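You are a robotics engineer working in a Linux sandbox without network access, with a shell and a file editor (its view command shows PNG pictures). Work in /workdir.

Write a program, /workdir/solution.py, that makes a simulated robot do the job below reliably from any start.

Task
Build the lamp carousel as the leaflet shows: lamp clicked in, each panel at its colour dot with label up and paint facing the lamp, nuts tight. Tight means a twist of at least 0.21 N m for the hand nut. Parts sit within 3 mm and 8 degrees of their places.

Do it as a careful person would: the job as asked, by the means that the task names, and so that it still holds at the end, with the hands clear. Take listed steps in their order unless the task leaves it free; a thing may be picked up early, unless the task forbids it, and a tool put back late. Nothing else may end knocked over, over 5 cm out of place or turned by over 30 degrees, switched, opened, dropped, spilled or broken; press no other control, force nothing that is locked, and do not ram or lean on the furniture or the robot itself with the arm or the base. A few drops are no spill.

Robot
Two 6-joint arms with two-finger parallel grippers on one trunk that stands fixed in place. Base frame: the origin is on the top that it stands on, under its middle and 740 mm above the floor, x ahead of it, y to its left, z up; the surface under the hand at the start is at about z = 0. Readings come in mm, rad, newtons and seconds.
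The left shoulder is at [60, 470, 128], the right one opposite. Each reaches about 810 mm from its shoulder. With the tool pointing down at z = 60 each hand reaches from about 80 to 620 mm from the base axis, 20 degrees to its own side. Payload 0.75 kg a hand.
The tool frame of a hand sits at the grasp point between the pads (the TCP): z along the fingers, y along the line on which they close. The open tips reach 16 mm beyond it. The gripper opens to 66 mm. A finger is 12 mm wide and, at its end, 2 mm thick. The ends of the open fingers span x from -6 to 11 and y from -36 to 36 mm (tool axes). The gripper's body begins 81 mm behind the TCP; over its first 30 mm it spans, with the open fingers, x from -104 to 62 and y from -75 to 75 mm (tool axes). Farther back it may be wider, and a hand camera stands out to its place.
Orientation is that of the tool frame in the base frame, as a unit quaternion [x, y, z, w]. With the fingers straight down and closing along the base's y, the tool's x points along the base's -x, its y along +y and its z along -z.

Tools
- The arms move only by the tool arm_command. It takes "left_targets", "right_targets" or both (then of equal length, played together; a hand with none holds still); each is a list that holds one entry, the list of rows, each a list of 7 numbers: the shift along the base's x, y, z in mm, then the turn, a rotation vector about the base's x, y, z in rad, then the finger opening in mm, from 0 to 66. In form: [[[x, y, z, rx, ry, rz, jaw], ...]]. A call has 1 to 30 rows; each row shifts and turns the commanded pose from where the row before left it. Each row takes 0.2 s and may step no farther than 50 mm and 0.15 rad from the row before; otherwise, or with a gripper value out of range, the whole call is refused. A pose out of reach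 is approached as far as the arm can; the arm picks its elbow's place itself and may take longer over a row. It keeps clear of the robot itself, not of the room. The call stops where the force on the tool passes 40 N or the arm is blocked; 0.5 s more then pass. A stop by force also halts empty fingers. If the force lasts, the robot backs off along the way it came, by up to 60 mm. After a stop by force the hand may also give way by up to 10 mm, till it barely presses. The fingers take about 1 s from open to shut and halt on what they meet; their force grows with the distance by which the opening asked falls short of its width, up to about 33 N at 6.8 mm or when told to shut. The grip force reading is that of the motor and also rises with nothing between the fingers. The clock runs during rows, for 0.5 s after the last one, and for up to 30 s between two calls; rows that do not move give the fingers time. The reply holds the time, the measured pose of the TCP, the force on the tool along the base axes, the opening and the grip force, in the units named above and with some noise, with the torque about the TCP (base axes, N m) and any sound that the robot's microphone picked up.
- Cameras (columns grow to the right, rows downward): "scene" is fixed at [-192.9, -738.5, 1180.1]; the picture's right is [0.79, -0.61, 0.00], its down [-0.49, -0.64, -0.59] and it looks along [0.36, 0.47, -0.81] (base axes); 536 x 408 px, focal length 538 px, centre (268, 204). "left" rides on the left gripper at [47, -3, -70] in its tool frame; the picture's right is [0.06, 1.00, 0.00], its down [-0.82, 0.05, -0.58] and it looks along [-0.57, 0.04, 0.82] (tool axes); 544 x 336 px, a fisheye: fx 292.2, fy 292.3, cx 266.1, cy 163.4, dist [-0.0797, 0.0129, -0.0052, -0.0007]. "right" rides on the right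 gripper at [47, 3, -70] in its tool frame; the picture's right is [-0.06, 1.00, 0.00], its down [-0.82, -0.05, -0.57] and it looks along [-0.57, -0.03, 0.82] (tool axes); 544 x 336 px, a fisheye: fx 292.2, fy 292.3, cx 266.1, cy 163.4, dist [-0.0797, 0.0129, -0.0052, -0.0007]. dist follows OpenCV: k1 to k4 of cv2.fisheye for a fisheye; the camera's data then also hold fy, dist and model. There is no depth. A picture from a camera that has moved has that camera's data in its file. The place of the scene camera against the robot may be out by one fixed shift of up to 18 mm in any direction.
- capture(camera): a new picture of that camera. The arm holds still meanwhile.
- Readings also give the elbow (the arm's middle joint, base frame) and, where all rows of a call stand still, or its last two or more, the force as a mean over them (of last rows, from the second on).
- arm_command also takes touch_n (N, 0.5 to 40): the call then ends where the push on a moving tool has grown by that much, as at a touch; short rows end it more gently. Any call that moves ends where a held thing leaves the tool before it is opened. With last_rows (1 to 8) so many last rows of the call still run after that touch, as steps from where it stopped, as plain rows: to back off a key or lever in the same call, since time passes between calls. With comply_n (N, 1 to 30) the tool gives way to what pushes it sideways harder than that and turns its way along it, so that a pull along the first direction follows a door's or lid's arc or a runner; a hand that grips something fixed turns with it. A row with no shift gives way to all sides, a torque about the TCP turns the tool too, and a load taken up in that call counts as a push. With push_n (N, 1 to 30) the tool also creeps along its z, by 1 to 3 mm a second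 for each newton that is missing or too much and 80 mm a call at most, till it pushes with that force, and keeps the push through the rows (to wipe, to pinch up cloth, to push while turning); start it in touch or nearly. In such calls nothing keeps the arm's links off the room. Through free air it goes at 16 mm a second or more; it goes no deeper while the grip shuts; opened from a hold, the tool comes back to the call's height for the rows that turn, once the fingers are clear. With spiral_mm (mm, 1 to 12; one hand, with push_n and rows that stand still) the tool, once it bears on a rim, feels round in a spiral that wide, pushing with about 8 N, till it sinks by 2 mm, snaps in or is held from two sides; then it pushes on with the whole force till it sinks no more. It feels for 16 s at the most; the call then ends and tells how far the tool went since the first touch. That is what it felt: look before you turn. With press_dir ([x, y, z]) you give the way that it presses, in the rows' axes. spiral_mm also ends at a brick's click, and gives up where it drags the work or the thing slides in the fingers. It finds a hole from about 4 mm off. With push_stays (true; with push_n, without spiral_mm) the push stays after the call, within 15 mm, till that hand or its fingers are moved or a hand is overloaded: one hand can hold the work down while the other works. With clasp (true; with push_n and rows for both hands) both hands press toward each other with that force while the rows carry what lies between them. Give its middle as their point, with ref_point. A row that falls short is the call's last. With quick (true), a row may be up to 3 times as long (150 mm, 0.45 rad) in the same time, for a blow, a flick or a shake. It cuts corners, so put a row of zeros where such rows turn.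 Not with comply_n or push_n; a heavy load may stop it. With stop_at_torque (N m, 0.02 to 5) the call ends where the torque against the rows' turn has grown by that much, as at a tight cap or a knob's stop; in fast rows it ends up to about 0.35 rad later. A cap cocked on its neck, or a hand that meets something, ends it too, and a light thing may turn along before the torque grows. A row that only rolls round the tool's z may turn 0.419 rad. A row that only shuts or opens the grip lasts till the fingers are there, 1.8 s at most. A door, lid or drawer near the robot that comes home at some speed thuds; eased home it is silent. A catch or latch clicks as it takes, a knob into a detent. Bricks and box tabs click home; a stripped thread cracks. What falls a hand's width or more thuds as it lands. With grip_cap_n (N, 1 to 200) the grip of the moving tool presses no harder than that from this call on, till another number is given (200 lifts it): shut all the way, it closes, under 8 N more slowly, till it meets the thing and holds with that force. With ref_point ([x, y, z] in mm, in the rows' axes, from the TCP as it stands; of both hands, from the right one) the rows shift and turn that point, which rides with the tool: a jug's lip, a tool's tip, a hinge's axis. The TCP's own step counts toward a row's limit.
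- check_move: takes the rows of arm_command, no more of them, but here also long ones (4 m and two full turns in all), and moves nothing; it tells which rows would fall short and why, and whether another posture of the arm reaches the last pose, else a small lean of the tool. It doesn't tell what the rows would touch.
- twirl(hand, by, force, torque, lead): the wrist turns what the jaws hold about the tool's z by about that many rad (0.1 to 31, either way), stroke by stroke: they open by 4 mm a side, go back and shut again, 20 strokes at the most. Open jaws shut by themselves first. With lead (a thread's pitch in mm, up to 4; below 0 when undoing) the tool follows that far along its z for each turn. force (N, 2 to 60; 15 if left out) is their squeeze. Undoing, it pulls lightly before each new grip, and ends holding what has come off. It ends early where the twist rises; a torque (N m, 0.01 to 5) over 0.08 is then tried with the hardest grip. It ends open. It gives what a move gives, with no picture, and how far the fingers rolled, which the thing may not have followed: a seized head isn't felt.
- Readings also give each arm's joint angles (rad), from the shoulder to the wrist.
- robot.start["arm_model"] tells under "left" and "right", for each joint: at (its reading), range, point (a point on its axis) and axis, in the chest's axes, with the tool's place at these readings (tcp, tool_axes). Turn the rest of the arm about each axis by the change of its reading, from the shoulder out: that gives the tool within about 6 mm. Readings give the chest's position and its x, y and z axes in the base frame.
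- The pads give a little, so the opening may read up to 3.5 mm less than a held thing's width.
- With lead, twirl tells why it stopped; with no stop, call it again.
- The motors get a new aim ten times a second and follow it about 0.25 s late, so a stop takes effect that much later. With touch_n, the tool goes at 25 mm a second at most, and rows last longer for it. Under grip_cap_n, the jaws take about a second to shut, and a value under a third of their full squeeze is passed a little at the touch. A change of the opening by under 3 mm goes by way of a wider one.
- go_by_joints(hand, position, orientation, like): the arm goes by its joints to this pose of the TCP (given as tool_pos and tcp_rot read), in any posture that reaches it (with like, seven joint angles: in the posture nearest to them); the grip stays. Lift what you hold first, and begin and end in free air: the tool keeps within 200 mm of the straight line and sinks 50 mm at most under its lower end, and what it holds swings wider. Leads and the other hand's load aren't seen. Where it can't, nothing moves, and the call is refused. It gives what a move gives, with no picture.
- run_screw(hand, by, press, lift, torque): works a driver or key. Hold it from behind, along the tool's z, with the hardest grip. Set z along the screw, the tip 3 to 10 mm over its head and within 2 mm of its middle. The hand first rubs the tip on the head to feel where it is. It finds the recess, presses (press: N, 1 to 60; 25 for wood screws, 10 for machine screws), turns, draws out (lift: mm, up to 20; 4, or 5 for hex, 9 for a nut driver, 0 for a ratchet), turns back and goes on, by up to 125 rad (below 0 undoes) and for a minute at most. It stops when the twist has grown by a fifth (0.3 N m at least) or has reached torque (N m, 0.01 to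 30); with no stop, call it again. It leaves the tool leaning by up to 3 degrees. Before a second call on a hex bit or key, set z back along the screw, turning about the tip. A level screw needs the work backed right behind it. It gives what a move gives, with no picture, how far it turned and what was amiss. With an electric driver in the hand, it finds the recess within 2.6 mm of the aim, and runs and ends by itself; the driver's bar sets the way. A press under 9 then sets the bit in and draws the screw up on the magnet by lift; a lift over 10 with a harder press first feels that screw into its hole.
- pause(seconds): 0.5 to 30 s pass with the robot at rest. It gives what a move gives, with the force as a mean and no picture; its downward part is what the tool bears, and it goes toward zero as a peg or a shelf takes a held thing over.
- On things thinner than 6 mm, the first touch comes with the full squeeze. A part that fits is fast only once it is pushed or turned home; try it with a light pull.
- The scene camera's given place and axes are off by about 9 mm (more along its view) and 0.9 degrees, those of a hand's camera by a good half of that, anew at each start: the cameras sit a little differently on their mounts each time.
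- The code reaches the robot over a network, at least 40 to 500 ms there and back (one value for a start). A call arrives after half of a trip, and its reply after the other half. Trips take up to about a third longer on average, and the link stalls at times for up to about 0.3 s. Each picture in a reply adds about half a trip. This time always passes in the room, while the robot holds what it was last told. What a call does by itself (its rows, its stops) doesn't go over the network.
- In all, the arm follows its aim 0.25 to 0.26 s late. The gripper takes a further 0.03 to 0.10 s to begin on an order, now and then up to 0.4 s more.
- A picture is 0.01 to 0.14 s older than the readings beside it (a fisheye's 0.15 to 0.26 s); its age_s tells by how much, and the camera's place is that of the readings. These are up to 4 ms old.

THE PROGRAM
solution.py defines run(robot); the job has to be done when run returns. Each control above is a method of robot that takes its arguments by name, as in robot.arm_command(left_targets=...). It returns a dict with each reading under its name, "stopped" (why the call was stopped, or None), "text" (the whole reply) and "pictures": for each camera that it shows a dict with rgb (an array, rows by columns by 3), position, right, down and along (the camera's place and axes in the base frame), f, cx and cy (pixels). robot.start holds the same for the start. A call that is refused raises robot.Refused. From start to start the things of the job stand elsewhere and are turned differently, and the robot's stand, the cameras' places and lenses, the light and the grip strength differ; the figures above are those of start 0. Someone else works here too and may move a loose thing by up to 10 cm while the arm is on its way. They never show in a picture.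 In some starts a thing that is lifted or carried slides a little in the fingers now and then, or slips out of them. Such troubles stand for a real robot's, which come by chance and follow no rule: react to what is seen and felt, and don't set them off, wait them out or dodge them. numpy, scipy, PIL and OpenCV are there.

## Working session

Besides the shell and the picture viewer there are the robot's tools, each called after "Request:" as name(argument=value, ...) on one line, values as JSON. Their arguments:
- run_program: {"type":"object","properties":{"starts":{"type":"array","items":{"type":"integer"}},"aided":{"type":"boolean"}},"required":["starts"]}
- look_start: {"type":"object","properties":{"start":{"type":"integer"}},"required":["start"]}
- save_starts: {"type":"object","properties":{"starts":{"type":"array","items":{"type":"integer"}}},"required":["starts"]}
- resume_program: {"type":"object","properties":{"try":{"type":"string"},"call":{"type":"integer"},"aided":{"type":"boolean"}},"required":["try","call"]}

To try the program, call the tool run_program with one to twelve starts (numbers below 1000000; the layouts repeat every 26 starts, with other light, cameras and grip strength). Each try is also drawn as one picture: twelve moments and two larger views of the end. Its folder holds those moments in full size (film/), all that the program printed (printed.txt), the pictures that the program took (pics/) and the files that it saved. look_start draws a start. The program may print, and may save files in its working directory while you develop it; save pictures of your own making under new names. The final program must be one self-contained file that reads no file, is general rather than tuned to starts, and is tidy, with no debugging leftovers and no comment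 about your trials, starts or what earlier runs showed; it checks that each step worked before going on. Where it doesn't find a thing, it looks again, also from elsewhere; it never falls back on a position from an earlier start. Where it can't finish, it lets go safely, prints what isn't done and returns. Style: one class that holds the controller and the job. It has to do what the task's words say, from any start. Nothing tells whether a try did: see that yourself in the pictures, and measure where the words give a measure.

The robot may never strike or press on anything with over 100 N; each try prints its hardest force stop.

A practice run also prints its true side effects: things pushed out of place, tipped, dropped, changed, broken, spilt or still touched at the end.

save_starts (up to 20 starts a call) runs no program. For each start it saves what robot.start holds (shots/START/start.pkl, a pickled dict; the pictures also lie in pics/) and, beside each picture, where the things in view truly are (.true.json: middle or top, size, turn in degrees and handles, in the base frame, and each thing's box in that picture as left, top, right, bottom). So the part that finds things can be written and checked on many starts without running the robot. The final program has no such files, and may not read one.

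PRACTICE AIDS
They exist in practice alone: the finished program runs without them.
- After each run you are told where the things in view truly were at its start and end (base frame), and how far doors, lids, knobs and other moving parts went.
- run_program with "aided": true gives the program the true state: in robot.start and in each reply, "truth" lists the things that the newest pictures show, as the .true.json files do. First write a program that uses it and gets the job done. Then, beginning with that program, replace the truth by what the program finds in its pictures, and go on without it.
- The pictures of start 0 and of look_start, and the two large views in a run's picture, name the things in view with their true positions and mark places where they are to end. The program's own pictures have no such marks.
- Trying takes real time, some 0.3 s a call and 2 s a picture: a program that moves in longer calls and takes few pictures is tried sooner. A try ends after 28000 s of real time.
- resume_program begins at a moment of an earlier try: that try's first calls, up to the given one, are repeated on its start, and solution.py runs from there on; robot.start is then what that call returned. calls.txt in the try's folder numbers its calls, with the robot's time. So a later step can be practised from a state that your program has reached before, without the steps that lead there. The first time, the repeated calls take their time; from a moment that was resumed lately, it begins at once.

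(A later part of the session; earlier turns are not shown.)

Request:
run_program(starts=[104,108,112,116,105,109,113,106,110,114,107,111], aided=true)

```text
start 104: the program ran to its end; ended at 863 s after 340 calls; force stops 0; side effects: none; picture: runs/024_start104/film.png
truly, at the start (base frame, mm): carousel base middle [191.0, -5.0, 77.0], turned -92.0 degrees; red exposure panel middle [89.0, 270.0, 68.0], turned -57.0 degrees; yellow exposure panel middle [-9.0, 280.0, 68.0], turned -57.0 degrees; blue exposure panel middle [59.0, 176.0, 68.0], turned -57.0 degrees; orange exposure panel middle [123.0, 218.0, 68.0], turned -57.0 degrees; green exposure panel middle [28.0, 230.0, 68.0], turned -57.0 degrees; purple exposure panel middle [55.0, 321.0, 68.0], turned -57.0 degrees; narrow filter tube middle [191.0, -347.0, 57.0], turned 87.0 degrees; wide filter tube middle [350.0, -94.0, 57.0], turned -73.0 degrees; filter lid middle [183.0, -244.0, 9.0], turned 173.0 degrees; spacer tube middle [267.0, -244.0, 67.0], turned -81.0 degrees; spacer tube middle [275.0, -296.0, 67.0], turned -81.0 degrees; spacer tube middle [283.0, -347.0, 67.0], turned -81.0 degrees; top ring middle [323.0, 326.0, 17.0], turned -100.0 degrees; xenon lamp middle [259.0, -193.0, 69.0], turned -81.0 degrees; hand nut middle [-44.0, -100.0, 8.0], turned 111.0 degrees
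truly, at the end (base frame, mm): carousel base middle [191.0, -5.0, 77.0], turned -92.0 degrees; red exposure panel middle [228.0, -74.0, 76.0], turned -153.0 degrees; yellow exposure panel middle [270.0, -8.0, 76.0], turned -93.0 degrees; blue exposure panel middle [233.0, 61.0, 76.0], turned -33.0 degrees; orange exposure panel middle [122.0, 218.0, 68.0], turned -57.0 degrees; green exposure panel middle [29.0, 231.0, 68.0], turned -57.0 degrees; purple exposure panel middle [55.0, 322.0, 68.0], turned -57.0 degrees; narrow filter tube middle [191.0, -347.0, 57.0], turned 87.0 degrees; wide filter tube middle [350.0, -94.0, 57.0], turned -73.0 degrees; filter lid middle [183.0, -244.0, 9.0], turned 173.0 degrees; spacer tube middle [267.0, -244.0, 67.0], turned -81.0 degrees; spacer tube middle [275.0, -296.0, 67.0], turned -81.0 degrees; spacer tube middle [283.0, -347.0, 67.0], turned -81.0 degrees; top ring middle [323.0, 326.0, 17.0], turned -100.0 degrees; xenon lamp middle [259.0, -193.0, 69.0], turned -81.0 degrees; hand nut middle [-44.0, -100.0, 8.0], turned 111.0 degrees
Trying again: dropped on purpose.
done blue panel 125
Trying again: dropped on purpose.
done yellow panel 231
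Trying again: dropped on purpose.
done red panel 338
left to do ['orange panel', 'green panel', 'purple panel'] calls 340 cpu 192

start 108: the program ran to its end; ended at 1091 s after 426 calls; force stops 0; side effects: none; picture: runs/024_start108/film.png
truly, at the start (base frame, mm): carousel base middle [284.0, -12.0, 77.0], turned -87.0 degrees; red exposure panel middle [300.0, 245.0, 68.0], turned -85.0 degrees; yellow exposure panel middle [219.0, 300.0, 68.0], turned -85.0 degrees; blue exposure panel middle [230.0, 176.0, 68.0], turned -85.0 degrees; orange exposure panel middle [305.0, 183.0, 68.0], turned -85.0 degrees; green exposure panel middle [228.0, 238.0, 68.0], turned -85.0 degrees; purple exposure panel middle [295.0, 306.0, 68.0], turned -85.0 degrees; narrow filter tube middle [503.0, -396.0, 57.0], turned 52.0 degrees; wide filter tube middle [19.0, -104.0, 57.0], turned -175.0 degrees; filter lid middle [264.0, -417.0, 9.0], turned -137.0 degrees; spacer tube middle [343.0, -226.0, 67.0], turned -96.0 degrees; spacer tube middle [338.0, -278.0, 67.0], turned -96.0 degrees; spacer tube middle [333.0, -330.0, 67.0], turned -96.0 degrees; top ring middle [486.0, 298.0, 17.0], turned -85.0 degrees; xenon lamp middle [349.0, -175.0, 69.0], turned -96.0 degrees; hand nut middle [251.0, -166.0, 8.0], turned 15.0 degrees
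truly, at the end (base frame, mm): carousel base middle [284.0, -12.0, 77.0], turned -87.0 degrees; red exposure panel middle [305.0, 247.0, 68.0], turned -85.0 degrees; yellow exposure panel middle [362.0, -8.0, 76.0], turned -87.0 degrees; blue exposure panel middle [322.0, 61.0, 76.0], turned -27.0 degrees; orange exposure panel middle [326.0, -78.0, 76.0], turned -147.0 degrees; green exposure panel middle [228.0, 241.0, 68.0], turned -85.0 degrees; purple exposure panel middle [293.0, 309.0, 68.0], turned -85.0 degrees; narrow filter tube middle [503.0, -396.0, 57.0], turned 52.0 degrees; wide filter tube middle [19.0, -104.0, 57.0], turned -175.0 degrees; filter lid middle [264.0, -417.0, 9.0], turned -137.0 degrees; spacer tube middle [343.0, -226.0, 67.0], turned -96.0 degrees; spacer tube middle [338.0, -278.0, 67.0], turned -96.0 degrees; spacer tube middle [333.0, -330.0, 67.0], turned -96.0 degrees; top ring middle [486.0, 298.0, 17.0], turned -85.0 degrees; xenon lamp middle [349.0, -175.0, 69.0], turned -96.0 degrees; hand nut middle [251.0, -166.0, 8.0], turned 15.0 degrees
Trying again: dropped on purpose.
done blue panel 120
Trying again: dropped on purpose.
done yellow panel 201
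Trying again: dropped on purpose.
Trying again: the red panel isn't where it was.
Trying again: the paint of the red panel doesn't show.
done red panel 424
left to do ['orange panel', 'green panel', 'purple panel'] calls 426 cpu 214

start 112: the program ran to its end; ended at 353 s after 128 calls; force stops 0; side effects: none; picture: runs/024_start112/film.png
truly, at the start (base frame, mm): carousel base middle [261.0, -25.0, 77.0], turned 0.0 degrees; red exposure panel middle [267.0, 302.0, 68.0], turned -71.0 degrees; yellow exposure panel middle [175.0, 336.0, 68.0], turned -71.0 degrees; blue exposure panel middle [215.0, 219.0, 68.0], turned -71.0 degrees; orange exposure panel middle [287.0, 243.0, 68.0], turned -71.0 degrees; green exposure panel middle [199.0, 279.0, 68.0], turned -71.0 degrees; purple exposure panel middle [247.0, 361.0, 68.0], turned -71.0 degrees; narrow filter tube middle [452.0, 55.0, 57.0], turned 78.0 degrees; wide filter tube middle [55.0, -111.0, 57.0], turned 53.0 degrees; filter lid middle [442.0, -104.0, 9.0], turned 51.0 degrees; spacer tube middle [365.0, -272.0, 67.0], turned -104.0 degrees; spacer tube middle [353.0, -322.0, 67.0], turned -104.0 degrees; spacer tube middle [340.0, -373.0, 67.0], turned -104.0 degrees; top ring middle [485.0, 308.0, 17.0], turned -83.0 degrees; xenon lamp middle [378.0, -221.0, 69.0], turned -104.0 degrees; hand nut middle [126.0, -199.0, 8.0], turned -13.0 degrees
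truly, at the end (base frame, mm): carousel base middle [261.0, -25.0, 77.0], turned 0.0 degrees; red exposure panel middle [267.0, 302.0, 68.0], turned -71.0 degrees; blue exposure panel middle [131.0, 139.0, 2.0], turned 180.0 degrees; orange exposure panel middle [287.0, 243.0, 68.0], turned -71.0 degrees; green exposure panel middle [199.0, 279.0, 68.0], turned -71.0 degrees; purple exposure panel middle [247.0, 361.0, 68.0], turned -71.0 degrees; narrow filter tube middle [452.0, 55.0, 57.0], turned 78.0 degrees; wide filter tube middle [55.0, -111.0, 57.0], turned 53.0 degrees; filter lid middle [442.0, -104.0, 9.0], turned 51.0 degrees; spacer tube middle [365.0, -272.0, 67.0], turned -104.0 degrees; spacer tube middle [353.0, -322.0, 67.0], turned -104.0 degrees; spacer tube middle [340.0, -373.0, 67.0], turned -104.0 degrees; top ring middle [485.0, 308.0, 17.0], turned -83.0 degrees; xenon lamp middle [378.0, -221.0, 69.0], turned -104.0 degrees; hand nut middle [126.0, -199.0, 8.0], turned -13.0 degrees; hand nut middle [189.0, -204.0, 8.0], turned 158.0 degrees
Trying again: dropped on purpose.
Trying again: the fingers missed the blue panel.
FAILED AttributeError("'NoneType' object has no attribute 'kind'")
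left to do ['blue panel', 'yellow panel', 'red panel', 'orange panel', 'green panel', 'purple panel'] calls 128 cpu 86

start 116: the program ran to its end; ended at 935 s after 347 calls; force stops 0; side effects: none; picture: runs/024_start116/film.png
truly, at the start (base frame, mm): carousel base middle [285.0, 0.0, 77.0], turned -90.0 degrees; red exposure panel middle [266.0, 246.0, 68.0], turned -98.0 degrees; yellow exposure panel middle [200.0, 319.0, 68.0], turned -98.0 degrees; blue exposure panel middle [182.0, 196.0, 68.0], turned -98.0 degrees; orange exposure panel middle [257.0, 185.0, 68.0], turned -98.0 degrees; green exposure panel middle [195.0, 257.0, 68.0], turned -98.0 degrees; purple exposure panel middle [276.0, 307.0, 68.0], turned -98.0 degrees; narrow filter tube middle [194.0, -384.0, 57.0], turned 154.0 degrees; wide filter tube middle [428.0, -340.0, 57.0], turned -15.0 degrees; filter lid middle [447.0, -57.0, 9.0], turned 132.0 degrees; spacer tube middle [335.0, -210.0, 67.0], turned -82.0 degrees; spacer tube middle [342.0, -261.0, 67.0], turned -82.0 degrees; spacer tube middle [349.0, -313.0, 67.0], turned -82.0 degrees; top ring middle [505.0, 280.0, 17.0], turned -103.0 degrees; xenon lamp middle [328.0, -158.0, 69.0], turned -82.0 degrees; hand nut middle [201.0, -197.0, 8.0], turned -120.0 degrees
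truly, at the end (base frame, mm): carousel base middle [285.0, 0.0, 77.0], turned -90.0 degrees; red exposure panel middle [326.0, -69.0, 76.0], turned -150.0 degrees; yellow exposure panel middle [361.0, 1.0, 76.0], turned -90.0 degrees; blue exposure panel middle [324.0, 68.0, 76.0], turned -31.0 degrees; orange exposure panel middle [262.0, 186.0, 68.0], turned -99.0 degrees; green exposure panel middle [195.0, 258.0, 68.0], turned -99.0 degrees; purple exposure panel middle [274.0, 309.0, 68.0], turned -99.0 degrees; narrow filter tube middle [194.0, -384.0, 57.0], turned 154.0 degrees; wide filter tube middle [428.0, -340.0, 57.0], turned -15.0 degrees; filter lid middle [447.0, -57.0, 9.0], turned 132.0 degrees; spacer tube middle [335.0, -210.0, 67.0], turned -82.0 degrees; spacer tube middle [342.0, -261.0, 67.0], turned -82.0 degrees; spacer tube middle [349.0, -313.0, 67.0], turned -82.0 degrees; top ring middle [505.0, 280.0, 17.0], turned -103.0 degrees; xenon lamp middle [328.0, -158.0, 69.0], turned -82.0 degrees; hand nut middle [201.0, -197.0, 8.0], turned -120.0 degrees
Trying again: dropped on purpose.
done blue panel 140
Trying again: dropped on purpose.
done yellow panel 219
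Trying again: dropped on purpose.
done red panel 343
left to do ['orange panel', 'green panel', 'purple panel'] calls 347 cpu 201

start 105: the program ran to its end; ended at 732 s after 292 calls; force stops 0; side effects: none; picture: runs/024_start105/film.png
truly, at the start (base frame, mm): carousel base middle [290.0, -11.0, 77.0], turned -91.0 degrees; red exposure panel middle [229.0, 256.0, 68.0], turned -129.0 degrees; yellow exposure panel middle [208.0, 352.0, 68.0], turned -129.0 degrees; blue exposure panel middle [131.0, 255.0, 68.0], turned -129.0 degrees; orange exposure panel middle [190.0, 207.0, 68.0], turned -129.0 degrees; green exposure panel middle [173.0, 301.0, 68.0], turned -129.0 degrees; purple exposure panel middle [268.0, 304.0, 68.0], turned -129.0 degrees; narrow filter tube middle [263.0, -201.0, 57.0], turned -64.0 degrees; wide filter tube middle [251.0, -349.0, 57.0], turned -101.0 degrees; filter lid middle [487.0, -387.0, 9.0], turned -151.0 degrees; spacer tube middle [351.0, -251.0, 67.0], turned -88.0 degrees; spacer tube middle [353.0, -303.0, 67.0], turned -88.0 degrees; spacer tube middle [355.0, -355.0, 67.0], turned -88.0 degrees; top ring middle [465.0, 264.0, 17.0], turned -90.0 degrees; xenon lamp middle [350.0, -199.0, 69.0], turned -88.0 degrees; hand nut middle [80.0, -122.0, 8.0], turned -7.0 degrees
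truly, at the end (base frame, mm): carousel base middle [290.0, -11.0, 77.0], turned -91.0 degrees; red exposure panel middle [229.0, 256.0, 68.0], turned -129.0 degrees; yellow exposure panel middle [208.0, 352.0, 68.0], turned -129.0 degrees; blue exposure panel middle [131.0, 255.0, 68.0], turned -129.0 degrees; orange exposure panel middle [190.0, 207.0, 68.0], turned -129.0 degrees; green exposure panel middle [173.0, 301.0, 68.0], turned -129.0 degrees; purple exposure panel middle [268.0, 304.0, 68.0], turned -129.0 degrees; narrow filter tube middle [290.0, -10.0, 73.0], turned -87.0 degrees; wide filter tube middle [290.0, -11.0, 73.0], turned 154.0 degrees; filter lid middle [487.0, -387.0, 9.0], turned -151.0 degrees; spacer tube middle [349.0, -252.0, 67.0], turned -87.0 degrees; spacer tube middle [352.0, -304.0, 67.0], turned -87.0 degrees; spacer tube middle [354.0, -356.0, 67.0], turned -87.0 degrees; top ring middle [465.0, 264.0, 17.0], turned -90.0 degrees; xenon lamp middle [290.0, -11.0, 79.0], turned -77.0 degrees; hand nut middle [80.0, -122.0, 8.0], turned -7.0 degrees
Trying again: dropped on purpose.
done lamp 103
Trying again: dropped on purpose.
done narrow tube 198
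Trying again: dropped on purpose.
done wide tube 289
left to do ['lid'] calls 292 cpu 185

start 109: the program ran to its end; ended at 836 s after 332 calls; force stops 0; side effects: none; picture: runs/024_start109/film.png
truly, at the start (base frame, mm): carousel base middle [267.0, -5.0, 77.0], turned -90.0 degrees; red exposure panel middle [216.0, 214.0, 68.0], turned -111.0 degrees; yellow exposure panel middle [167.0, 299.0, 68.0], turned -111.0 degrees; blue exposure panel middle [123.0, 184.0, 68.0], turned -111.0 degrees; orange exposure panel middle [194.0, 156.0, 68.0], turned -111.0 degrees; green exposure panel middle [149.0, 240.0, 68.0], turned -111.0 degrees; purple exposure panel middle [238.0, 272.0, 68.0], turned -111.0 degrees; narrow filter tube middle [281.0, -237.0, 57.0], turned -72.0 degrees; wide filter tube middle [38.0, -105.0, 57.0], turned 124.0 degrees; filter lid middle [441.0, -241.0, 9.0], turned 1.0 degrees; spacer tube middle [361.0, -256.0, 67.0], turned -90.0 degrees; spacer tube middle [361.0, -308.0, 67.0], turned -90.0 degrees; spacer tube middle [362.0, -360.0, 67.0], turned -90.0 degrees; top ring middle [436.0, 313.0, 17.0], turned -85.0 degrees; xenon lamp middle [360.0, -204.0, 69.0], turned -90.0 degrees; hand nut middle [120.0, -131.0, 8.0], turned 179.0 degrees
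truly, at the end (base frame, mm): 
Trying again: dropped on purpose.
done lamp 105
Trying again: dropped on purpose.
done narrow tube 204
Trying again: dropped on purpose.
done wide tube 330
left to do ['lid'] calls 332 cpu 187

start 113: the program ran to its end; ended at 803 s after 338 calls; force stops 0; side effects: none; picture: runs/024_start113/film.png
truly, at the start (base frame, mm): carousel base middle [254.0, -12.0, 77.0], turned -88.0 degrees; red exposure panel middle [189.0, 237.0, 68.0], turned -106.0 degrees; yellow exposure panel middle [133.0, 318.0, 68.0], turned -106.0 degrees; blue exposure panel middle [99.0, 198.0, 68.0], turned -106.0 degrees; orange exposure panel middle [172.0, 178.0, 68.0], turned -106.0 degrees; green exposure panel middle [120.0, 257.0, 68.0], turned -106.0 degrees; purple exposure panel middle [206.0, 297.0, 68.0], turned -106.0 degrees; narrow filter tube middle [409.0, 115.0, 57.0], turned 67.0 degrees; wide filter tube middle [375.0, -427.0, 57.0], turned -77.0 degrees; filter lid middle [86.0, -262.0, 9.0], turned 36.0 degrees; spacer tube middle [398.0, -241.0, 67.0], turned -64.0 degrees; spacer tube middle [420.0, -288.0, 67.0], turned -64.0 degrees; spacer tube middle [443.0, -335.0, 67.0], turned -64.0 degrees; top ring middle [448.0, 298.0, 17.0], turned -90.0 degrees; xenon lamp middle [375.0, -194.0, 69.0], turned -64.0 degrees; hand nut middle [233.0, -197.0, 8.0], turned -114.0 degrees
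truly, at the end (base frame, mm): carousel base middle [254.0, -12.0, 77.0], turned -88.0 degrees; yellow exposure panel middle [133.0, 318.0, 68.0], turned -106.0 degrees; blue exposure panel middle [99.0, 198.0, 68.0], turned -106.0 degrees; orange exposure panel middle [172.0, 178.0, 68.0], turned -106.0 degrees; green exposure panel middle [120.0, 257.0, 68.0], turned -106.0 degrees; purple exposure panel middle [206.0, 297.0, 68.0], turned -106.0 degrees; wide filter tube middle [254.0, -13.0, 73.0], turned -15.0 degrees; filter lid middle [86.0, -262.0, 9.0], turned 36.0 degrees; spacer tube middle [397.0, -242.0, 67.0], turned -64.0 degrees; spacer tube middle [420.0, -289.0, 67.0], turned -64.0 degrees; spacer tube middle [443.0, -335.0, 67.0], turned -64.0 degrees; top ring middle [448.0, 298.0, 17.0], turned -90.0 degrees; xenon lamp middle [254.0, -12.0, 79.0], turned 151.0 degrees; hand nut middle [233.0, -197.0, 8.0], turned -114.0 degrees; hand nut middle [263.0, -342.0, 8.0], turned 2.0 degrees; hand nut middle [279.0, -290.0, 8.0], turned 37.0 degrees
Trying again: dropped on purpose.
done lamp 126
Trying again: dropped on purpose.
done narrow tube 226
Trying again: dropped on purpose.
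done wide tube 336
left to do ['lid'] calls 338 cpu 183

start 106: the program ran to its end; ended at 770 s after 239 calls; force stops 0; side effects: none; picture: runs/024_start106/film.png
truly, at the start (base frame, mm): carousel base middle [249.0, -23.0, 77.0], turned -90.0 degrees; red exposure panel middle [201.0, 270.0, 68.0], turned -88.0 degrees; yellow exposure panel middle [123.0, 330.0, 68.0], turned -88.0 degrees; blue exposure panel middle [127.0, 206.0, 68.0], turned -88.0 degrees; orange exposure panel middle [203.0, 208.0, 68.0], turned -88.0 degrees; green exposure panel middle [129.0, 268.0, 68.0], turned -88.0 degrees; purple exposure panel middle [199.0, 332.0, 68.0], turned -88.0 degrees; narrow filter tube middle [336.0, -173.0, 57.0], turned 106.0 degrees; wide filter tube middle [406.0, -88.0, 57.0], turned -145.0 degrees; filter lid middle [279.0, -283.0, 9.0], turned 179.0 degrees; spacer tube middle [425.0, -252.0, 67.0], turned -80.0 degrees; spacer tube middle [434.0, -303.0, 67.0], turned -80.0 degrees; spacer tube middle [443.0, -354.0, 67.0], turned -80.0 degrees; top ring middle [417.0, 346.0, 17.0], turned -102.0 degrees; xenon lamp middle [416.0, -200.0, 69.0], turned -80.0 degrees; hand nut middle [163.0, -186.0, 8.0], turned -154.0 degrees
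truly, at the end (base frame, mm): carousel base middle [249.0, -23.0, 77.0], turned -90.0 degrees; red exposure panel middle [201.0, 271.0, 68.0], turned -88.0 degrees; yellow exposure panel middle [123.0, 331.0, 68.0], turned -88.0 degrees; blue exposure panel middle [288.0, 44.0, 76.0], turned -29.0 degrees; orange exposure panel middle [203.0, 209.0, 68.0], turned -88.0 degrees; green exposure panel middle [129.0, 269.0, 68.0], turned -88.0 degrees; purple exposure panel middle [199.0, 333.0, 68.0], turned -88.0 degrees; narrow filter tube middle [336.0, -173.0, 57.0], turned 106.0 degrees; wide filter tube middle [406.0, -88.0, 57.0], turned -145.0 degrees; filter lid middle [278.0, -283.0, 9.0], turned 179.0 degrees; spacer tube middle [425.0, -252.0, 67.0], turned -80.0 degrees; spacer tube middle [434.0, -303.0, 67.0], turned -80.0 degrees; spacer tube middle [443.0, -354.0, 67.0], turned -80.0 degrees; top ring middle [417.0, 346.0, 17.0], turned -102.0 degrees; xenon lamp middle [416.0, -200.0, 69.0], turned -80.0 degrees; hand nut middle [163.0, -186.0, 8.0], turned -154.0 degrees
Trying again: dropped on purpose.
done blue panel 121
Trying again: dropped on purpose.
FAILED LookupError('lost sight of the nut')
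left to do ['nut', 'yellow panel', 'nut'] calls 239 cpu 241

start 110: the program ran to its end; ended at 828 s after 323 calls; force stops 0; side effects: none; picture: runs/024_start110/film.png
truly, at the start (base frame, mm): carousel base middle [237.0, 39.0, 77.0], turned -2.0 degrees; red exposure panel middle [168.0, 277.0, 68.0], turned -80.0 degrees; yellow exposure panel middle [83.0, 326.0, 68.0], turned -80.0 degrees; blue exposure panel middle [104.0, 203.0, 68.0], turned -80.0 degrees; orange exposure panel middle [179.0, 216.0, 68.0], turned -80.0 degrees; green exposure panel middle [97.0, 265.0, 68.0], turned -80.0 degrees; purple exposure panel middle [158.0, 338.0, 68.0], turned -80.0 degrees; narrow filter tube middle [395.0, -88.0, 57.0], turned 103.0 degrees; wide filter tube middle [225.0, -281.0, 57.0], turned 172.0 degrees; filter lid middle [397.0, -224.0, 9.0], turned 74.0 degrees; spacer tube middle [301.0, -186.0, 67.0], turned -88.0 degrees; spacer tube middle [302.0, -238.0, 67.0], turned -88.0 degrees; spacer tube middle [304.0, -290.0, 67.0], turned -88.0 degrees; top ring middle [415.0, 366.0, 17.0], turned -94.0 degrees; xenon lamp middle [299.0, -134.0, 69.0], turned -88.0 degrees; hand nut middle [159.0, -114.0, 8.0], turned 127.0 degrees
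truly, at the end (base frame, mm): carousel base middle [237.0, 39.0, 77.0], turned -2.0 degrees; red exposure panel middle [168.0, 277.0, 68.0], turned -80.0 degrees; yellow exposure panel middle [83.0, 326.0, 68.0], turned -80.0 degrees; blue exposure panel middle [173.0, 78.0, 76.0], turned 58.0 degrees; orange exposure panel middle [179.0, 216.0, 68.0], turned -80.0 degrees; green exposure panel middle [97.0, 265.0, 68.0], turned -80.0 degrees; purple exposure panel middle [158.0, 338.0, 68.0], turned -80.0 degrees; narrow filter tube middle [395.0, -88.0, 57.0], turned 103.0 degrees; wide filter tube middle [225.0, -281.0, 57.0], turned 172.0 degrees; filter lid middle [397.0, -224.0, 9.0], turned 74.0 degrees; spacer tube middle [301.0, -186.0, 67.0], turned -88.0 degrees; spacer tube middle [302.0, -238.0, 67.0], turned -88.0 degrees; spacer tube middle [304.0, -290.0, 67.0], turned -88.0 degrees; top ring middle [415.0, 366.0, 17.0], turned -94.0 degrees; xenon lamp middle [299.0, -134.0, 69.0], turned -88.0 degrees; hand nut middle [159.0, -114.0, 8.0], turned 127.0 degrees
Trying again: dropped on purpose.
Trying again: the blue panel hasn't stayed in place.
done blue panel 243
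Trying again: dropped on purpose.
done nut 321
left to do ['yellow panel', 'nut'] calls 323 cpu 199

start 114: the program ran to its end; ended at 864 s after 314 calls; force stops 0; side effects: none; picture: runs/024_start114/film.png
truly, at the start (base frame, mm): carousel base middle [285.0, 0.0, 77.0], turned -90.0 degrees; red exposure panel middle [210.0, 282.0, 68.0], turned -68.0 degrees; yellow exposure panel middle [116.0, 311.0, 68.0], turned -68.0 degrees; blue exposure panel middle [162.0, 196.0, 68.0], turned -68.0 degrees; orange exposure panel middle [233.0, 225.0, 68.0], turned -68.0 degrees; green exposure panel middle [143.0, 255.0, 68.0], turned -68.0 degrees; purple exposure panel middle [186.0, 339.0, 68.0], turned -68.0 degrees; narrow filter tube middle [458.0, -107.0, 57.0], turned -32.0 degrees; wide filter tube middle [278.0, -231.0, 57.0], turned 157.0 degrees; filter lid middle [297.0, -370.0, 9.0], turned -53.0 degrees; spacer tube middle [423.0, -257.0, 67.0], turned -111.0 degrees; spacer tube middle [404.0, -306.0, 67.0], turned -111.0 degrees; spacer tube middle [386.0, -354.0, 67.0], turned -111.0 degrees; top ring middle [435.0, 285.0, 17.0], turned -89.0 degrees; xenon lamp middle [441.0, -208.0, 69.0], turned -111.0 degrees; hand nut middle [257.0, -155.0, 8.0], turned -57.0 degrees
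truly, at the end (base frame, mm): carousel base middle [285.0, 0.0, 77.0], turned -90.0 degrees; red exposure panel middle [209.0, 285.0, 68.0], turned -68.0 degrees; yellow exposure panel middle [363.0, 1.0, 76.0], turned -90.0 degrees; blue exposure panel middle [324.0, 68.0, 76.0], turned -30.0 degrees; orange exposure panel middle [232.0, 228.0, 68.0], turned -68.0 degrees; green exposure panel middle [143.0, 259.0, 68.0], turned -68.0 degrees; purple exposure panel middle [186.0, 343.0, 68.0], turned -68.0 degrees; narrow filter tube middle [458.0, -107.0, 57.0], turned -32.0 degrees; wide filter tube middle [278.0, -231.0, 57.0], turned 157.0 degrees; filter lid middle [297.0, -370.0, 9.0], turned -53.0 degrees; spacer tube middle [423.0, -257.0, 67.0], turned -111.0 degrees; spacer tube middle [404.0, -306.0, 67.0], turned -111.0 degrees; spacer tube middle [386.0, -354.0, 67.0], turned -111.0 degrees; top ring middle [435.0, 285.0, 17.0], turned -89.0 degrees; xenon lamp middle [441.0, -208.0, 69.0], turned -111.0 degrees; hand nut middle [257.0, -155.0, 8.0], turned -57.0 degrees
Trying again: dropped on purpose.
done blue panel 110
Trying again: dropped on purpose.
done nut 225
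Trying again: dropped on purpose.
done yellow panel 312
left to do ['nut'] calls 314 cpu 233

start 107: the program ran to its end; ended at 937 s after 305 calls; force stops 0; side effects: xen nut1 on the floor; picture: runs/024_start107/film.png
truly, at the start (base frame, mm): carousel base middle [270.0, -21.0, 77.0], turned -91.0 degrees; red exposure panel middle [227.0, 266.0, 68.0], turned -100.0 degrees; yellow exposure panel middle [163.0, 340.0, 68.0], turned -100.0 degrees; blue exposure panel middle [141.0, 218.0, 68.0], turned -100.0 degrees; orange exposure panel middle [216.0, 205.0, 68.0], turned -100.0 degrees; green exposure panel middle [156.0, 279.0, 68.0], turned -100.0 degrees; purple exposure panel middle [237.0, 327.0, 68.0], turned -100.0 degrees; narrow filter tube middle [423.0, -118.0, 57.0], turned -43.0 degrees; wide filter tube middle [306.0, -277.0, 57.0], turned 88.0 degrees; filter lid middle [225.0, -426.0, 9.0], turned -52.0 degrees; spacer tube middle [388.0, -235.0, 67.0], turned -92.0 degrees; spacer tube middle [387.0, -287.0, 67.0], turned -92.0 degrees; spacer tube middle [385.0, -339.0, 67.0], turned -92.0 degrees; top ring middle [427.0, 294.0, 17.0], turned -94.0 degrees; xenon lamp middle [390.0, -183.0, 69.0], turned -92.0 degrees; hand nut middle [103.0, -131.0, 8.0], turned 21.0 degrees
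truly, at the end (base frame, mm): carousel base middle [270.0, -21.0, 77.0], turned -91.0 degrees; red exposure panel middle [227.0, 266.0, 68.0], turned -100.0 degrees; yellow exposure panel middle [163.0, 340.0, 68.0], turned -100.0 degrees; blue exposure panel middle [141.0, 218.0, 68.0], turned -100.0 degrees; orange exposure panel middle [216.0, 205.0, 68.0], turned -100.0 degrees; green exposure panel middle [156.0, 279.0, 68.0], turned -100.0 degrees; purple exposure panel middle [237.0, 327.0, 68.0], turned -100.0 degrees; narrow filter tube middle [423.0, -118.0, 57.0], turned -43.0 degrees; wide filter tube middle [306.0, -277.0, 57.0], turned 88.0 degrees; filter lid middle [225.0, -426.0, 9.0], turned -52.0 degrees; spacer tube middle [387.0, -236.0, 67.0], turned -92.0 degrees; spacer tube middle [191.0, 28.0, 77.0], turned -20.0 degrees; spacer tube middle [382.0, -340.0, 67.0], turned -92.0 degrees; top ring middle [427.0, 294.0, 17.0], turned -94.0 degrees; xenon lamp middle [389.0, -184.0, 69.0], turned -92.0 degrees; hand nut middle [268.0, -114.0, 159.0], turned -150.0 degrees
Trying again: dropped on purpose.
done nut 101
Trying again: dropped on purpose.
done spacer 183
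Trying again: the nut isn't where it was.
Trying again: dropped on purpose.
FAILED LookupError('lost sight of the nut')
left to do ['nut', 'spacer'] calls 305 cpu 305

start 111: the program ran to its end; ended at 957 s after 295 calls; force stops 0; side effects: none; picture: runs/024_start111/film.png
truly, at the start (base frame, mm): carousel base middle [210.0, -27.0, 77.0], turned -92.0 degrees; red exposure panel middle [200.0, 256.0, 68.0], turned -104.0 degrees; yellow exposure panel middle [142.0, 335.0, 68.0], turned -104.0 degrees; blue exposure panel middle [112.0, 215.0, 68.0], turned -104.0 degrees; orange exposure panel middle [185.0, 196.0, 68.0], turned -104.0 degrees; green exposure panel middle [131.0, 274.0, 68.0], turned -104.0 degrees; purple exposure panel middle [216.0, 316.0, 68.0], turned -104.0 degrees; narrow filter tube middle [221.0, -192.0, 57.0], turned 15.0 degrees; wide filter tube middle [413.0, -41.0, 57.0], turned 135.0 degrees; filter lid middle [462.0, -350.0, 9.0], turned 148.0 degrees; spacer tube middle [370.0, -229.0, 67.0], turned -90.0 degrees; spacer tube middle [370.0, -281.0, 67.0], turned -90.0 degrees; spacer tube middle [370.0, -333.0, 67.0], turned -90.0 degrees; top ring middle [404.0, 282.0, 17.0], turned -94.0 degrees; xenon lamp middle [370.0, -177.0, 69.0], turned -90.0 degrees; hand nut middle [293.0, -255.0, 8.0], turned -115.0 degrees
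truly, at the end (base frame, mm): carousel base middle [210.0, -27.0, 77.0], turned -92.0 degrees; red exposure panel middle [200.0, 256.0, 68.0], turned -104.0 degrees; yellow exposure panel middle [142.0, 335.0, 68.0], turned -104.0 degrees; blue exposure panel middle [112.0, 215.0, 68.0], turned -104.0 degrees; orange exposure panel middle [185.0, 196.0, 68.0], turned -104.0 degrees; green exposure panel middle [131.0, 274.0, 68.0], turned -104.0 degrees; purple exposure panel middle [216.0, 316.0, 68.0], turned -104.0 degrees; narrow filter tube middle [221.0, -192.0, 57.0], turned 15.0 degrees; wide filter tube middle [413.0, -41.0, 57.0], turned 135.0 degrees; filter lid middle [462.0, -350.0, 9.0], turned 148.0 degrees; spacer tube middle [370.0, -229.0, 67.0], turned -90.0 degrees; spacer tube middle [370.0, -281.0, 67.0], turned -90.0 degrees; spacer tube middle [370.0, -333.0, 67.0], turned -90.0 degrees; top ring middle [404.0, 282.0, 17.0], turned -94.0 degrees; xenon lamp middle [370.0, -177.0, 69.0], turned -90.0 degrees; hand nut middle [293.0, -255.0, 8.0], turned -115.0 degrees
Trying again: dropped on purpose.
Trying again: no grip brings the nut to its place.
Trying again: no grip brings the nut to its place.
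Trying again: no grip brings the nut to its place.
Trying again: no grip brings the nut to its place.
Trying again: no grip brings the nut to its place.
Trying again: no grip brings the nut to its place.
Trying again: no grip brings the nut to its place.
Trying again: no grip brings the nut to its place.
Trying again: no grip brings the nut to its place.
FAILED RuntimeError('gave up on the nut')
left to do ['nut', 'spacer', 'nut', 'spacer'] calls 295 cpu 315
```

```bash
cd /workdir; for s in 104 108 112 116 106 110 114; do echo "== $s"; grep -E "DROP|FALLEN|TRUE|===|HANDOVER|MISHAP|face |ends by|UNSEEN|EVENT|\] fit " runs/024_start$s/dev.txt | sed 's/ cpu[0-9]*//; s/  */ /g' | cut -c1-190; done | head -230
```

```text
== 104
[26 78s] === blue panel left merit 0.979 lean 0 final [ 0. -10. 108.]
[37 92s] DROP blue panel rows 3 from [ 50. 180. 62.]
[40 95s] MISHAP dropped on purpose
[69 171s] fit 0.24 [ 50. 174. 75.] 1
[69 171s] fit 0.76 [ 6. 146. 15.] 103
[76 222s] face blue panel [0. 0. 0. 0.]
[76 222s] FALLEN blue panel [ 5.8 146.3 14.9] z axis [-0.81 -0.54 -0.22] x axis [-0.18 -0.12 0.98] low 0.9 gate (np.int64(30),)
[76 222s] TRUE blue panel [([16.0, 149.0, 15.0], -57.0, 103)] est [ 54.6 178.5 28. ]
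[76 222s] === blue panel left merit 0.975 lean 105 rescue [ 0. 0. 60.]
[92 261s] face blue panel [ 0.76 -0.85 0. 0. ]
[92 261s] ends by edges [1.33 0.63] gaps [30. 30.]
[96 277s] HANDOVER 1.501 1.857 usual giver [-0.26 -0.81 -0.53] taker [ 0.59 0.5 -0.63]
[125 326s] TRUE blue panel [([233.0, 61.0, 76.0], -33.0, 0)] est [222.7 59.1 16.1]
[125 326s] === yellow panel left merit 0.965 lean 0 final [ 0. 10. 108.]
[137 351s] DROP yellow panel rows 11 from [ -4. 249. 163.]
[138 352s] EVENT (138, 'thud', None)
[140 354s] MISHAP dropped on purpose
[171 440s] fit 0.21 [-22. 280. 68.] 5
[171 440s] fit 0.75 [-65. 211. 4.] 87
[179 502s] face yellow panel [0. 0. 0. 0.]
[179 502s] FALLEN yellow panel [-64.3 210.9 6.4] z axis [0.83 0.55 0.07] x axis [-0.06 -0.04 1. ] low 1.9 gate (np.int64(30),)
[179 502s] TRUE yellow panel [([-54.0, 214.0, 6.0], -57.0, 94)] est [-114.4 178.1 2.4]
[179 502s] === yellow panel left merit 0.752 lean 90 rescue [ 0. 0. 60.]
[192 533s] face yellow panel [-0.25 0.25 0. 0. ]
[197 543s] face yellow panel [ 1. -1. 0. 0.]
[197 543s] ends by edges [1.33 0.91] gaps [30. 30.]
[201 558s] HANDOVER 2.679 3.131 usual giver [-0.45 -0.68 -0.58] taker [ 0.54 0.32 -0.78]
[231 603s] TRUE yellow panel [([270.0, -8.0, 76.0], -93.0, 0)] est [259.4 -10.1 15.7]
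[231 603s] === red panel left merit 0.303 lean 32 final [ 0. -10. 108.]
[244 629s] DROP red panel rows 11 from [ 95. 104. 122.]
[245 630s] EVENT (245, 'thud', None)
[247 632s] MISHAP dropped on purpose
[277 710s] fit 0.42 [ 82. 262. 74.] 3
[277 710s] fit 0.81 [198. 152. 10.] 95
[284 758s] face red panel [ 1. -1. 0. 0.]
[284 758s] ends by edges [2.46 0.61] gaps [-1.4 -0.78]
[284 758s] FALLEN red panel [196.8 152.2 8.7] z axis [ 0.78 0.62 -0.09] x axis [ 0.01 -0.16 -0.99] low -0.7 gate (np.int64(30),)
[284 758s] TRUE red panel [([207.0, 154.0, 10.0], -51.0, 95)] est [149.9 115.1 14.3]
[284 758s] === red panel left merit 0.464 lean 90 rescue [ 4.19 0.72 60. ]
[299 793s] face red panel [ 0.5 -0.5 0. 0. ]
[299 793s] ends by edges [1.22 0.14] gaps [30. 30.]
[302 803s] HANDOVER 2.924 3.105 usual giver [-0.06 -0.73 -0.69] taker [-0.24 0.69 -0.68]
[316 820s] UNSEEN 1 red panel
[338 854s] TRUE red panel [([228.0, -74.0, 76.0], -153.0, 0)] est [217.1 -76. 16.1]
== 108
[22 57s] === blue panel left merit 0.986 lean 0 final [ 0. -10. 108.]
[33 95s] DROP blue panel rows 3 from [228. 171. 59.]
[36 100s] MISHAP dropped on purpose
[64 176s] fit 0.37 [227. 178. 72.] 5
[64 176s] fit 0.83 [230. 111. 46.] 95
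[64 176s] fit 0.66 [229. 132. 46.] 85
[64 176s] fit 0.76 [301. 173. 67.] 3
[70 223s] face blue panel [ 0.53 -0.7 0. 0. ]
[70 223s] ends by edges [1.6 0.75] gaps [-0.1 1.28]
[70 223s] FALLEN blue panel [230.3 111.2 46.1] z axis [ 0.06 -0.99 -0.09] x axis [1. 0.06 0. ] low 17.1 gate (np.int64(30),)
[70 223s] TRUE blue panel [([236.0, 120.0, 47.0], 94.0, 95)] est [226.6 170.8 51.4]
[70 223s] === blue panel right merit 0.802 lean 75 rescue [ 0. 13. 60.]
[83 253s] face blue panel [ 0.98 -0.99 0. 0. ]
[83 253s] ends by edges [1.39 1.27] gaps [30. 30.]
[86 262s] HANDOVER 2.816 2.451 usual giver [-0.22 0.48 -0.85] taker [ 0.71 0.13 -0.7 ]
[120 328s] TRUE blue panel [([322.0, 60.0, 76.0], -27.0, 3)] est [313.3 47.6 16.5]
[120 328s] === yellow panel left merit 0.881 lean 16 final [ 0. -10. 108.]
[133 356s] DROP yellow panel rows 5 from [219. 294. 106.]
[136 360s] MISHAP dropped on purpose
[164 436s] fit 0.78 [216. 292. 67.] 4
[164 436s] fit 0.81 [216. 292. 68.] 4
[164 436s] fit 0.69 [216. 292. 64.] 6
[171 483s] face yellow panel [0. 0. 0. 0.]
[171 483s] FALLEN yellow panel [213.1 290.6 66.1] z axis [-0.03 0.01 1. ] x axis [1. 0.06 0.02] low 6.1 gate (np.int64(30),)
[171 483s] TRUE yellow panel [([218.0, 300.0, 68.0], -85.0, 4)] est [214.7 289.9 6.1]
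[171 483s] === yellow panel left merit 0.885 lean 16 final [ 0. -10. 108.]
[185 511s] face yellow panel [ 0.75 -0.75 0. 0. ]
[185 511s] ends by edges [0.91 0.27] gaps [30. 30.]
[201 539s] TRUE yellow panel [([362.0, -8.0, 76.0], -87.0, 0)] est [353.9 -19.1 16.3]
[201 539s] === red panel left merit 0.405 lean 0 relay [ 0. -10. 108.]
[214 566s] DROP red panel rows 4 from [299. 237. 91.]
[217 570s] MISHAP dropped on purpose
[246 651s] fit 0.72 [297. 235. 68.] 3
[246 651s] fit 0.63 [296. 236. 77.] 6
[246 651s] fit 0.57 [304. 236. 73.] 14
[246 651s] fit 0.73 [301. 174. 67.] 2
[253 693s] face red panel [0. 0. 0. 0.]
[253 693s] FALLEN red panel [301.1 173.8 68.7] z axis [-0.04 0. 1. ] x axis [-1. -0.07 -0.04] low 8.8 gate (np.int64(130),)
[253 693s] TRUE red panel [([300.0, 245.0, 68.0], -85.0, 2)] est [303.6 173.8 8.8]
[253 693s] === red panel left merit 0.245 lean 45 rescue [ 2.96 0.51 56.99]
[256 707s] MISHAP the red panel isn't where it was
[274 758s] === red panel left merit 0.223 lean 0 rescue [-0. 0. 78.75]
[291 798s] face red panel [0. 0. 0. 0.]
[296 809s] face red panel [0. 0. 0. 0.]
[302 827s] face red panel [ 0. 0. 0. -0.]
[308 844s] face red panel [0. 0. 0. 0.]
[308 844s] MISHAP the paint of the red panel doesn't show
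[328 904s] HANDOVER 0.003 0.004 free giver [ 0.47 -0.43 -0.77] taker [-0.16 0.61 -0.78]
[340 930s] HANDOVER 1.143 0.437 usual giver [-0.02 0.13 -0.99] taker [ 0.67 -0.06 -0.74]
[376 994s] TRUE red panel [([305.0, 247.0, 68.0], -85.0, 4)] est [235.1 45.2 16.2]
[376 994s] === red panel right merit 0.656 lean 10 final [ 0. 0. 108.]
[424 1080s] TRUE red panel [([305.0, 247.0, 68.0], -85.0, 4)] est [317.1 -87.8 15.6]
== 112
[22 51s] === blue panel left merit 0.833 lean 0 final [ 0. -10. 108.]
[36 91s] DROP blue panel rows 3 from [216. 195. 59.]
[39 95s] MISHAP dropped on purpose
[68 176s] fit 0.26 [215. 231. 68.] 2
[68 176s] fit 0.82 [176. 131. 2.] 91
[74 222s] face blue panel [0. 0. 0. 0.]
[74 222s] FALLEN blue panel [175.1 130. 2.1] z axis [ 0.52 0.86 -0. ] x axis [ 0. -0. 1.] low 0.7 gate (np.int64(30),)
[74 222s] TRUE blue panel [([174.0, 126.0, 2.0], -31.0, 90)] est [144. 78.7 2.1]
[74 222s] === blue panel left merit 0.393 lean 90 rescue [ 0. 0. 60.]
[88 254s] face blue panel [-0.23 0.23 0. 0. ]
[93 265s] face blue panel [ 0.72 -0.77 0. 0. ]
[93 265s] ends by edges [0.21 0.61] gaps [30. 30.]
[96 275s] UNSEEN 1 blue panel
[96 275s] HANDOVER 2.735 2.872 usual giver [ 0.05 -0.84 -0.54] taker [ 0.05 0.55 -0.83]
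[102 284s] MISHAP the fingers missed the blue panel
== 116
[22 56s] === blue panel left merit 0.984 lean 0 final [ 0. -10. 108.]
[32 92s] DROP blue panel rows 5 from [185. 189. 151.]
[33 93s] EVENT (33, 'thud', None)
[35 96s] MISHAP dropped on purpose
[63 174s] fit 0.21 [177. 197. 66.] 4
[63 174s] fit 0.78 [224. 185. 61.] 35
[63 174s] fit 0.82 [213. 185. 44.] 142
[63 174s] fit 0.77 [225. 186. 63.] 35
[71 234s] face blue panel [ 0.91 -0.91 0. 0. ]
[71 234s] ends by edges [0.54 1.61] gaps [-6.06 -2.09]
[71 234s] FALLEN blue panel [222.8 183.8 57.6] z axis [ 0.59 -0.08 0.81] x axis [ 0.8 -0.11 -0.59] low 9.1 gate (np.int64(40),)
[71 234s] TRUE blue panel [([226.0, 182.0, 57.0], -99.0, 37)] est [187.6 188.7 9.3]
[71 234s] === blue panel left merit 0.097 lean 45 rescue [ 2.96 0.51 79.99]
[87 275s] face blue panel [0. 0. 0. 0.]
[92 286s] face blue panel [ 0.9 -0.93 0. 0. ]
[92 286s] ends by edges [0.9 0.75] gaps [30. 30.]
[95 299s] HANDOVER 0.003 0.004 free giver [ 0.03 -0.71 -0.7 ] taker [-0.26 0.63 -0.73]
[108 324s] HANDOVER 2.805 3.402 usual giver [ 0.25 0.49 -0.83] taker [ 0.34 -0.7 -0.62]
[140 380s] TRUE blue panel [([324.0, 68.0, 76.0], -31.0, 0)] est [321.9 71. 16.2]
[140 380s] === yellow panel left merit 0.858 lean 16 final [ 0. -10. 108.]
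[152 401s] DROP yellow panel rows 5 from [199. 323. 73.]
[155 406s] MISHAP dropped on purpose
[184 485s] fit 0.45 [198. 320. 71.] 3
[184 485s] fit 0.8 [197. 313. 70.] 7
[190 531s] face yellow panel [0. 0. 0. 0.]
[190 531s] FALLEN yellow panel [197. 312.3 69.9] z axis [-0.03 -0.13 0.99] x axis [ 0.99 -0.15 0.01] low 8.6 gate (np.int64(70),)
[190 531s] TRUE yellow panel [([200.0, 312.0, 71.0], -99.0, 8)] est [198.9 320. 10.4]
[190 531s] === yellow panel left merit 0.877 lean 16 final [ 0. 0. 108.]
[202 555s] face yellow panel [ 1. -1. 0. 0.]
[202 555s] ends by edges [0.98 0.65] gaps [30. 30.]
[219 579s] TRUE yellow panel [([361.0, 1.0, 76.0], -90.0, 2)] est [361.6 3.3 16.2]
[219 579s] === red panel left merit 0.475 lean 0 relay [ 0. 10. 108.]
[233 610s] DROP red panel rows 2 from [266. 249. 61.]
[236 614s] MISHAP dropped on purpose
[266 701s] fit 0.55 [261. 244. 64.] 8
[266 701s] fit 0.75 [265. 250. 69.] 0
[266 701s] fit 0.57 [261. 245. 70.] 6
[273 750s] face red panel [0. 0. 0. 0.]
[273 750s] FALLEN red panel [262.6 247.6 68.3] z axis [-0.01 0.06 1. ] x axis [ 0.99 -0.16 0.02] low 7.3 gate (np.int64(30),)
[273 750s] TRUE red panel [([268.0, 247.0, 68.0], -99.0, 0)] est [263. 243.8 8.5]
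[273 750s] === red panel left merit 0.474 lean 0 relay [ 0. 10. 108.]
[287 785s] face red panel [ 1. -1. 0. 0.]
[287 785s] ends by edges [0.87 0.21] gaps [30. 30.]
[314 867s] TRUE red panel [([205.0, 0.0, 76.0], 90.0, 2)] est [205.3 2.4 16.2]
[314 867s] === red panel right merit 0.79 lean 0 final [ 0. -10. 108.]
[343 919s] TRUE red panel [([326.0, -69.0, 76.0], -150.0, 2)] est [323. -64. 16.3]
== 106
[24 81s] === blue panel left merit 0.99 lean 0 final [ 0. -10. 108.]
[35 101s] DROP blue panel rows 8 from [220. 89. 57.]
[38 106s] MISHAP dropped on purpose
[66 189s] fit 0.35 [141. 207. 70.] 2
[66 189s] fit 0.79 [152. 153. 18.] 106
[73 235s] face blue panel [0. 0. 0. 0.]
[73 235s] FALLEN blue panel [151.2 153.2 18.3] z axis [ 0.25 -0.93 -0.28] x axis [ 0.08 -0.27 0.96] low 0.1 gate (np.int64(30),)
[73 235s] TRUE blue panel [([151.0, 155.0, 18.0], -165.0, 74)] est [136.1 208.8 35.2]
[73 235s] === blue panel right merit 0.491 lean 75 rescue [-4.05 0.69 58.9 ]
[87 274s] face blue panel [-0.99 0.92 0. 0. ]
[87 274s] ends by edges [1.45 1.16] gaps [30. 30.]
[91 291s] HANDOVER 2.76 3.006 usual giver [ 0.22 0.88 -0.41] taker [ 0.4 -0.65 -0.65]
[121 353s] TRUE blue panel [([288.0, 44.0, 76.0], -29.0, 0)] est [287.1 42.2 16.8]
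[121 353s] === nut right merit 0.542 lean 0 final [-0.87 -0.5 11. ]
[131 380s] DROP nut rows 8 from [ 309. -281. 88.]
[134 385s] MISHAP dropped on purpose
[164 471s] fit 0.04 [ 291. -354. 10.] 0
[164 471s] fit 0.67 [ 312. -280. 11.] 43
[198 595s] fit 0.04 [ 291. -354. 10.] 0
[198 595s] fit 0.62 [ 312. -279. 12.] 166
[232 717s] fit 0.04 [ 291. -354. 10.] 0
[232 717s] fit 0.66 [ 312. -279. 11.] 140
== 110
[26 76s] === blue panel left merit 0.84 lean 0 final [ 0. -10. 108.]
[38 94s] DROP blue panel rows 8 from [109. 169. 41.]
[41 98s] MISHAP dropped on purpose
[71 179s] fit 0.29 [100. 196. 75.] 2
[71 179s] fit 0.79 [124. 104. 21.] 106
[78 227s] face blue panel [0. 0. 0. 0.]
[78 227s] FALLEN blue panel [123.3 104.5 20.2] z axis [-0.63 0.73 -0.29] x axis [-0.26 0.15 0.95] low 1.0 gate (np.int64(30),)
[78 227s] TRUE blue panel [([129.0, 104.0, 21.0], 42.0, 74)] est [160.9 61. 37.5]
[78 227s] === blue panel left merit 0.871 lean 90 rescue [ 0. 0. 60.]
[92 261s] face blue panel [-0.77 0.74 0. 0. ]
[92 261s] ends by edges [0.74 0.75] gaps [30. 30.]
[95 272s] HANDOVER 1.8 2.126 usual giver [ 0.14 -0.82 -0.56] taker [ 0.85 0.4 -0.35]
[112 307s] UNSEEN 1 blue panel
[114 310s] UNSEEN 2 blue panel
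[117 312s] UNSEEN 1 blue panel
[153 364s] MISHAP the blue panel hasn't stayed in place
[180 442s] fit 0.35 [171. 95. 78.] 1
[180 442s] fit 0.81 [157. 54. 34.] 90
[180 442s] fit 0.77 [155. 53. 34.] 90
[180 442s] fit 0.51 [190. 19. 22.] 87
[188 495s] face blue panel [ 0.81 -0.81 0. 0. ]
[188 495s] ends by edges [2.12 0.11] gaps [0.93 0.5 ]
[188 495s] FALLEN blue panel [156.7 53.4 34.4] z axis [0.93 0.36 0. ] x axis [-0.23 0.61 -0.76] low 17.6 gate (np.int64(30),)
[188 495s] TRUE blue panel [([162.0, 53.0, 34.0], -69.0, 90)] est [100.8 31.6 34.1]
[188 495s] === blue panel left merit 0.141 lean 105 rescue [ 0. 13. 60.]
[201 528s] face blue panel [0. 0. 0. 0.]
[206 538s] face blue panel [ 0.92 -0.94 0. 0. ]
[206 538s] ends by edges [1.15 0.66] gaps [30. 30.]
[210 555s] HANDOVER 2.766 3.157 usual giver [-0.37 -0.56 -0.74] taker [ 0.52 0.21 -0.83]
[243 610s] TRUE blue panel [([173.0, 79.0, 76.0], 58.0, 3)] est [165.3 80.8 16.6]
[243 610s] === nut right merit 0.535 lean 0 final [-0.87 -0.5 11. ]
[257 640s] DROP nut rows 2 from [ 22. -142. 27.]
[260 644s] MISHAP dropped on purpose
[289 723s] fit 0.89 [ 22. -141. 10.] 2
[289 723s] fit 0.79 [ 22. -140. 10.] 175
[296 769s] ends by edges [0.81 0.65] gaps [-0.42 4.49]
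[296 769s] FALLEN nut [ 21.8 -140.5 11. ] z axis [-0.02 0.01 1. ] x axis [0.84 0.54 0.01] low 0.2 gate (np.int64(30),)
[296 769s] TRUE nut [([159.0, -114.0, 8.0], 127.0, 0)] est [ 22. -140.6 0.5]
[296 769s] === nut right merit 0.979 lean 0 final [-0.97 -0.26 11. ]
[313 801s] UNSEEN 1 nut
== 114
[26 81s] === blue panel left merit 0.992 lean 0 final [ 0. -10. 108.]
[37 101s] DROP blue panel rows 14 from [320. 63. 45.]
[40 105s] MISHAP dropped on purpose
[69 190s] fit 0.32 [164. 201. 68.] 1
```

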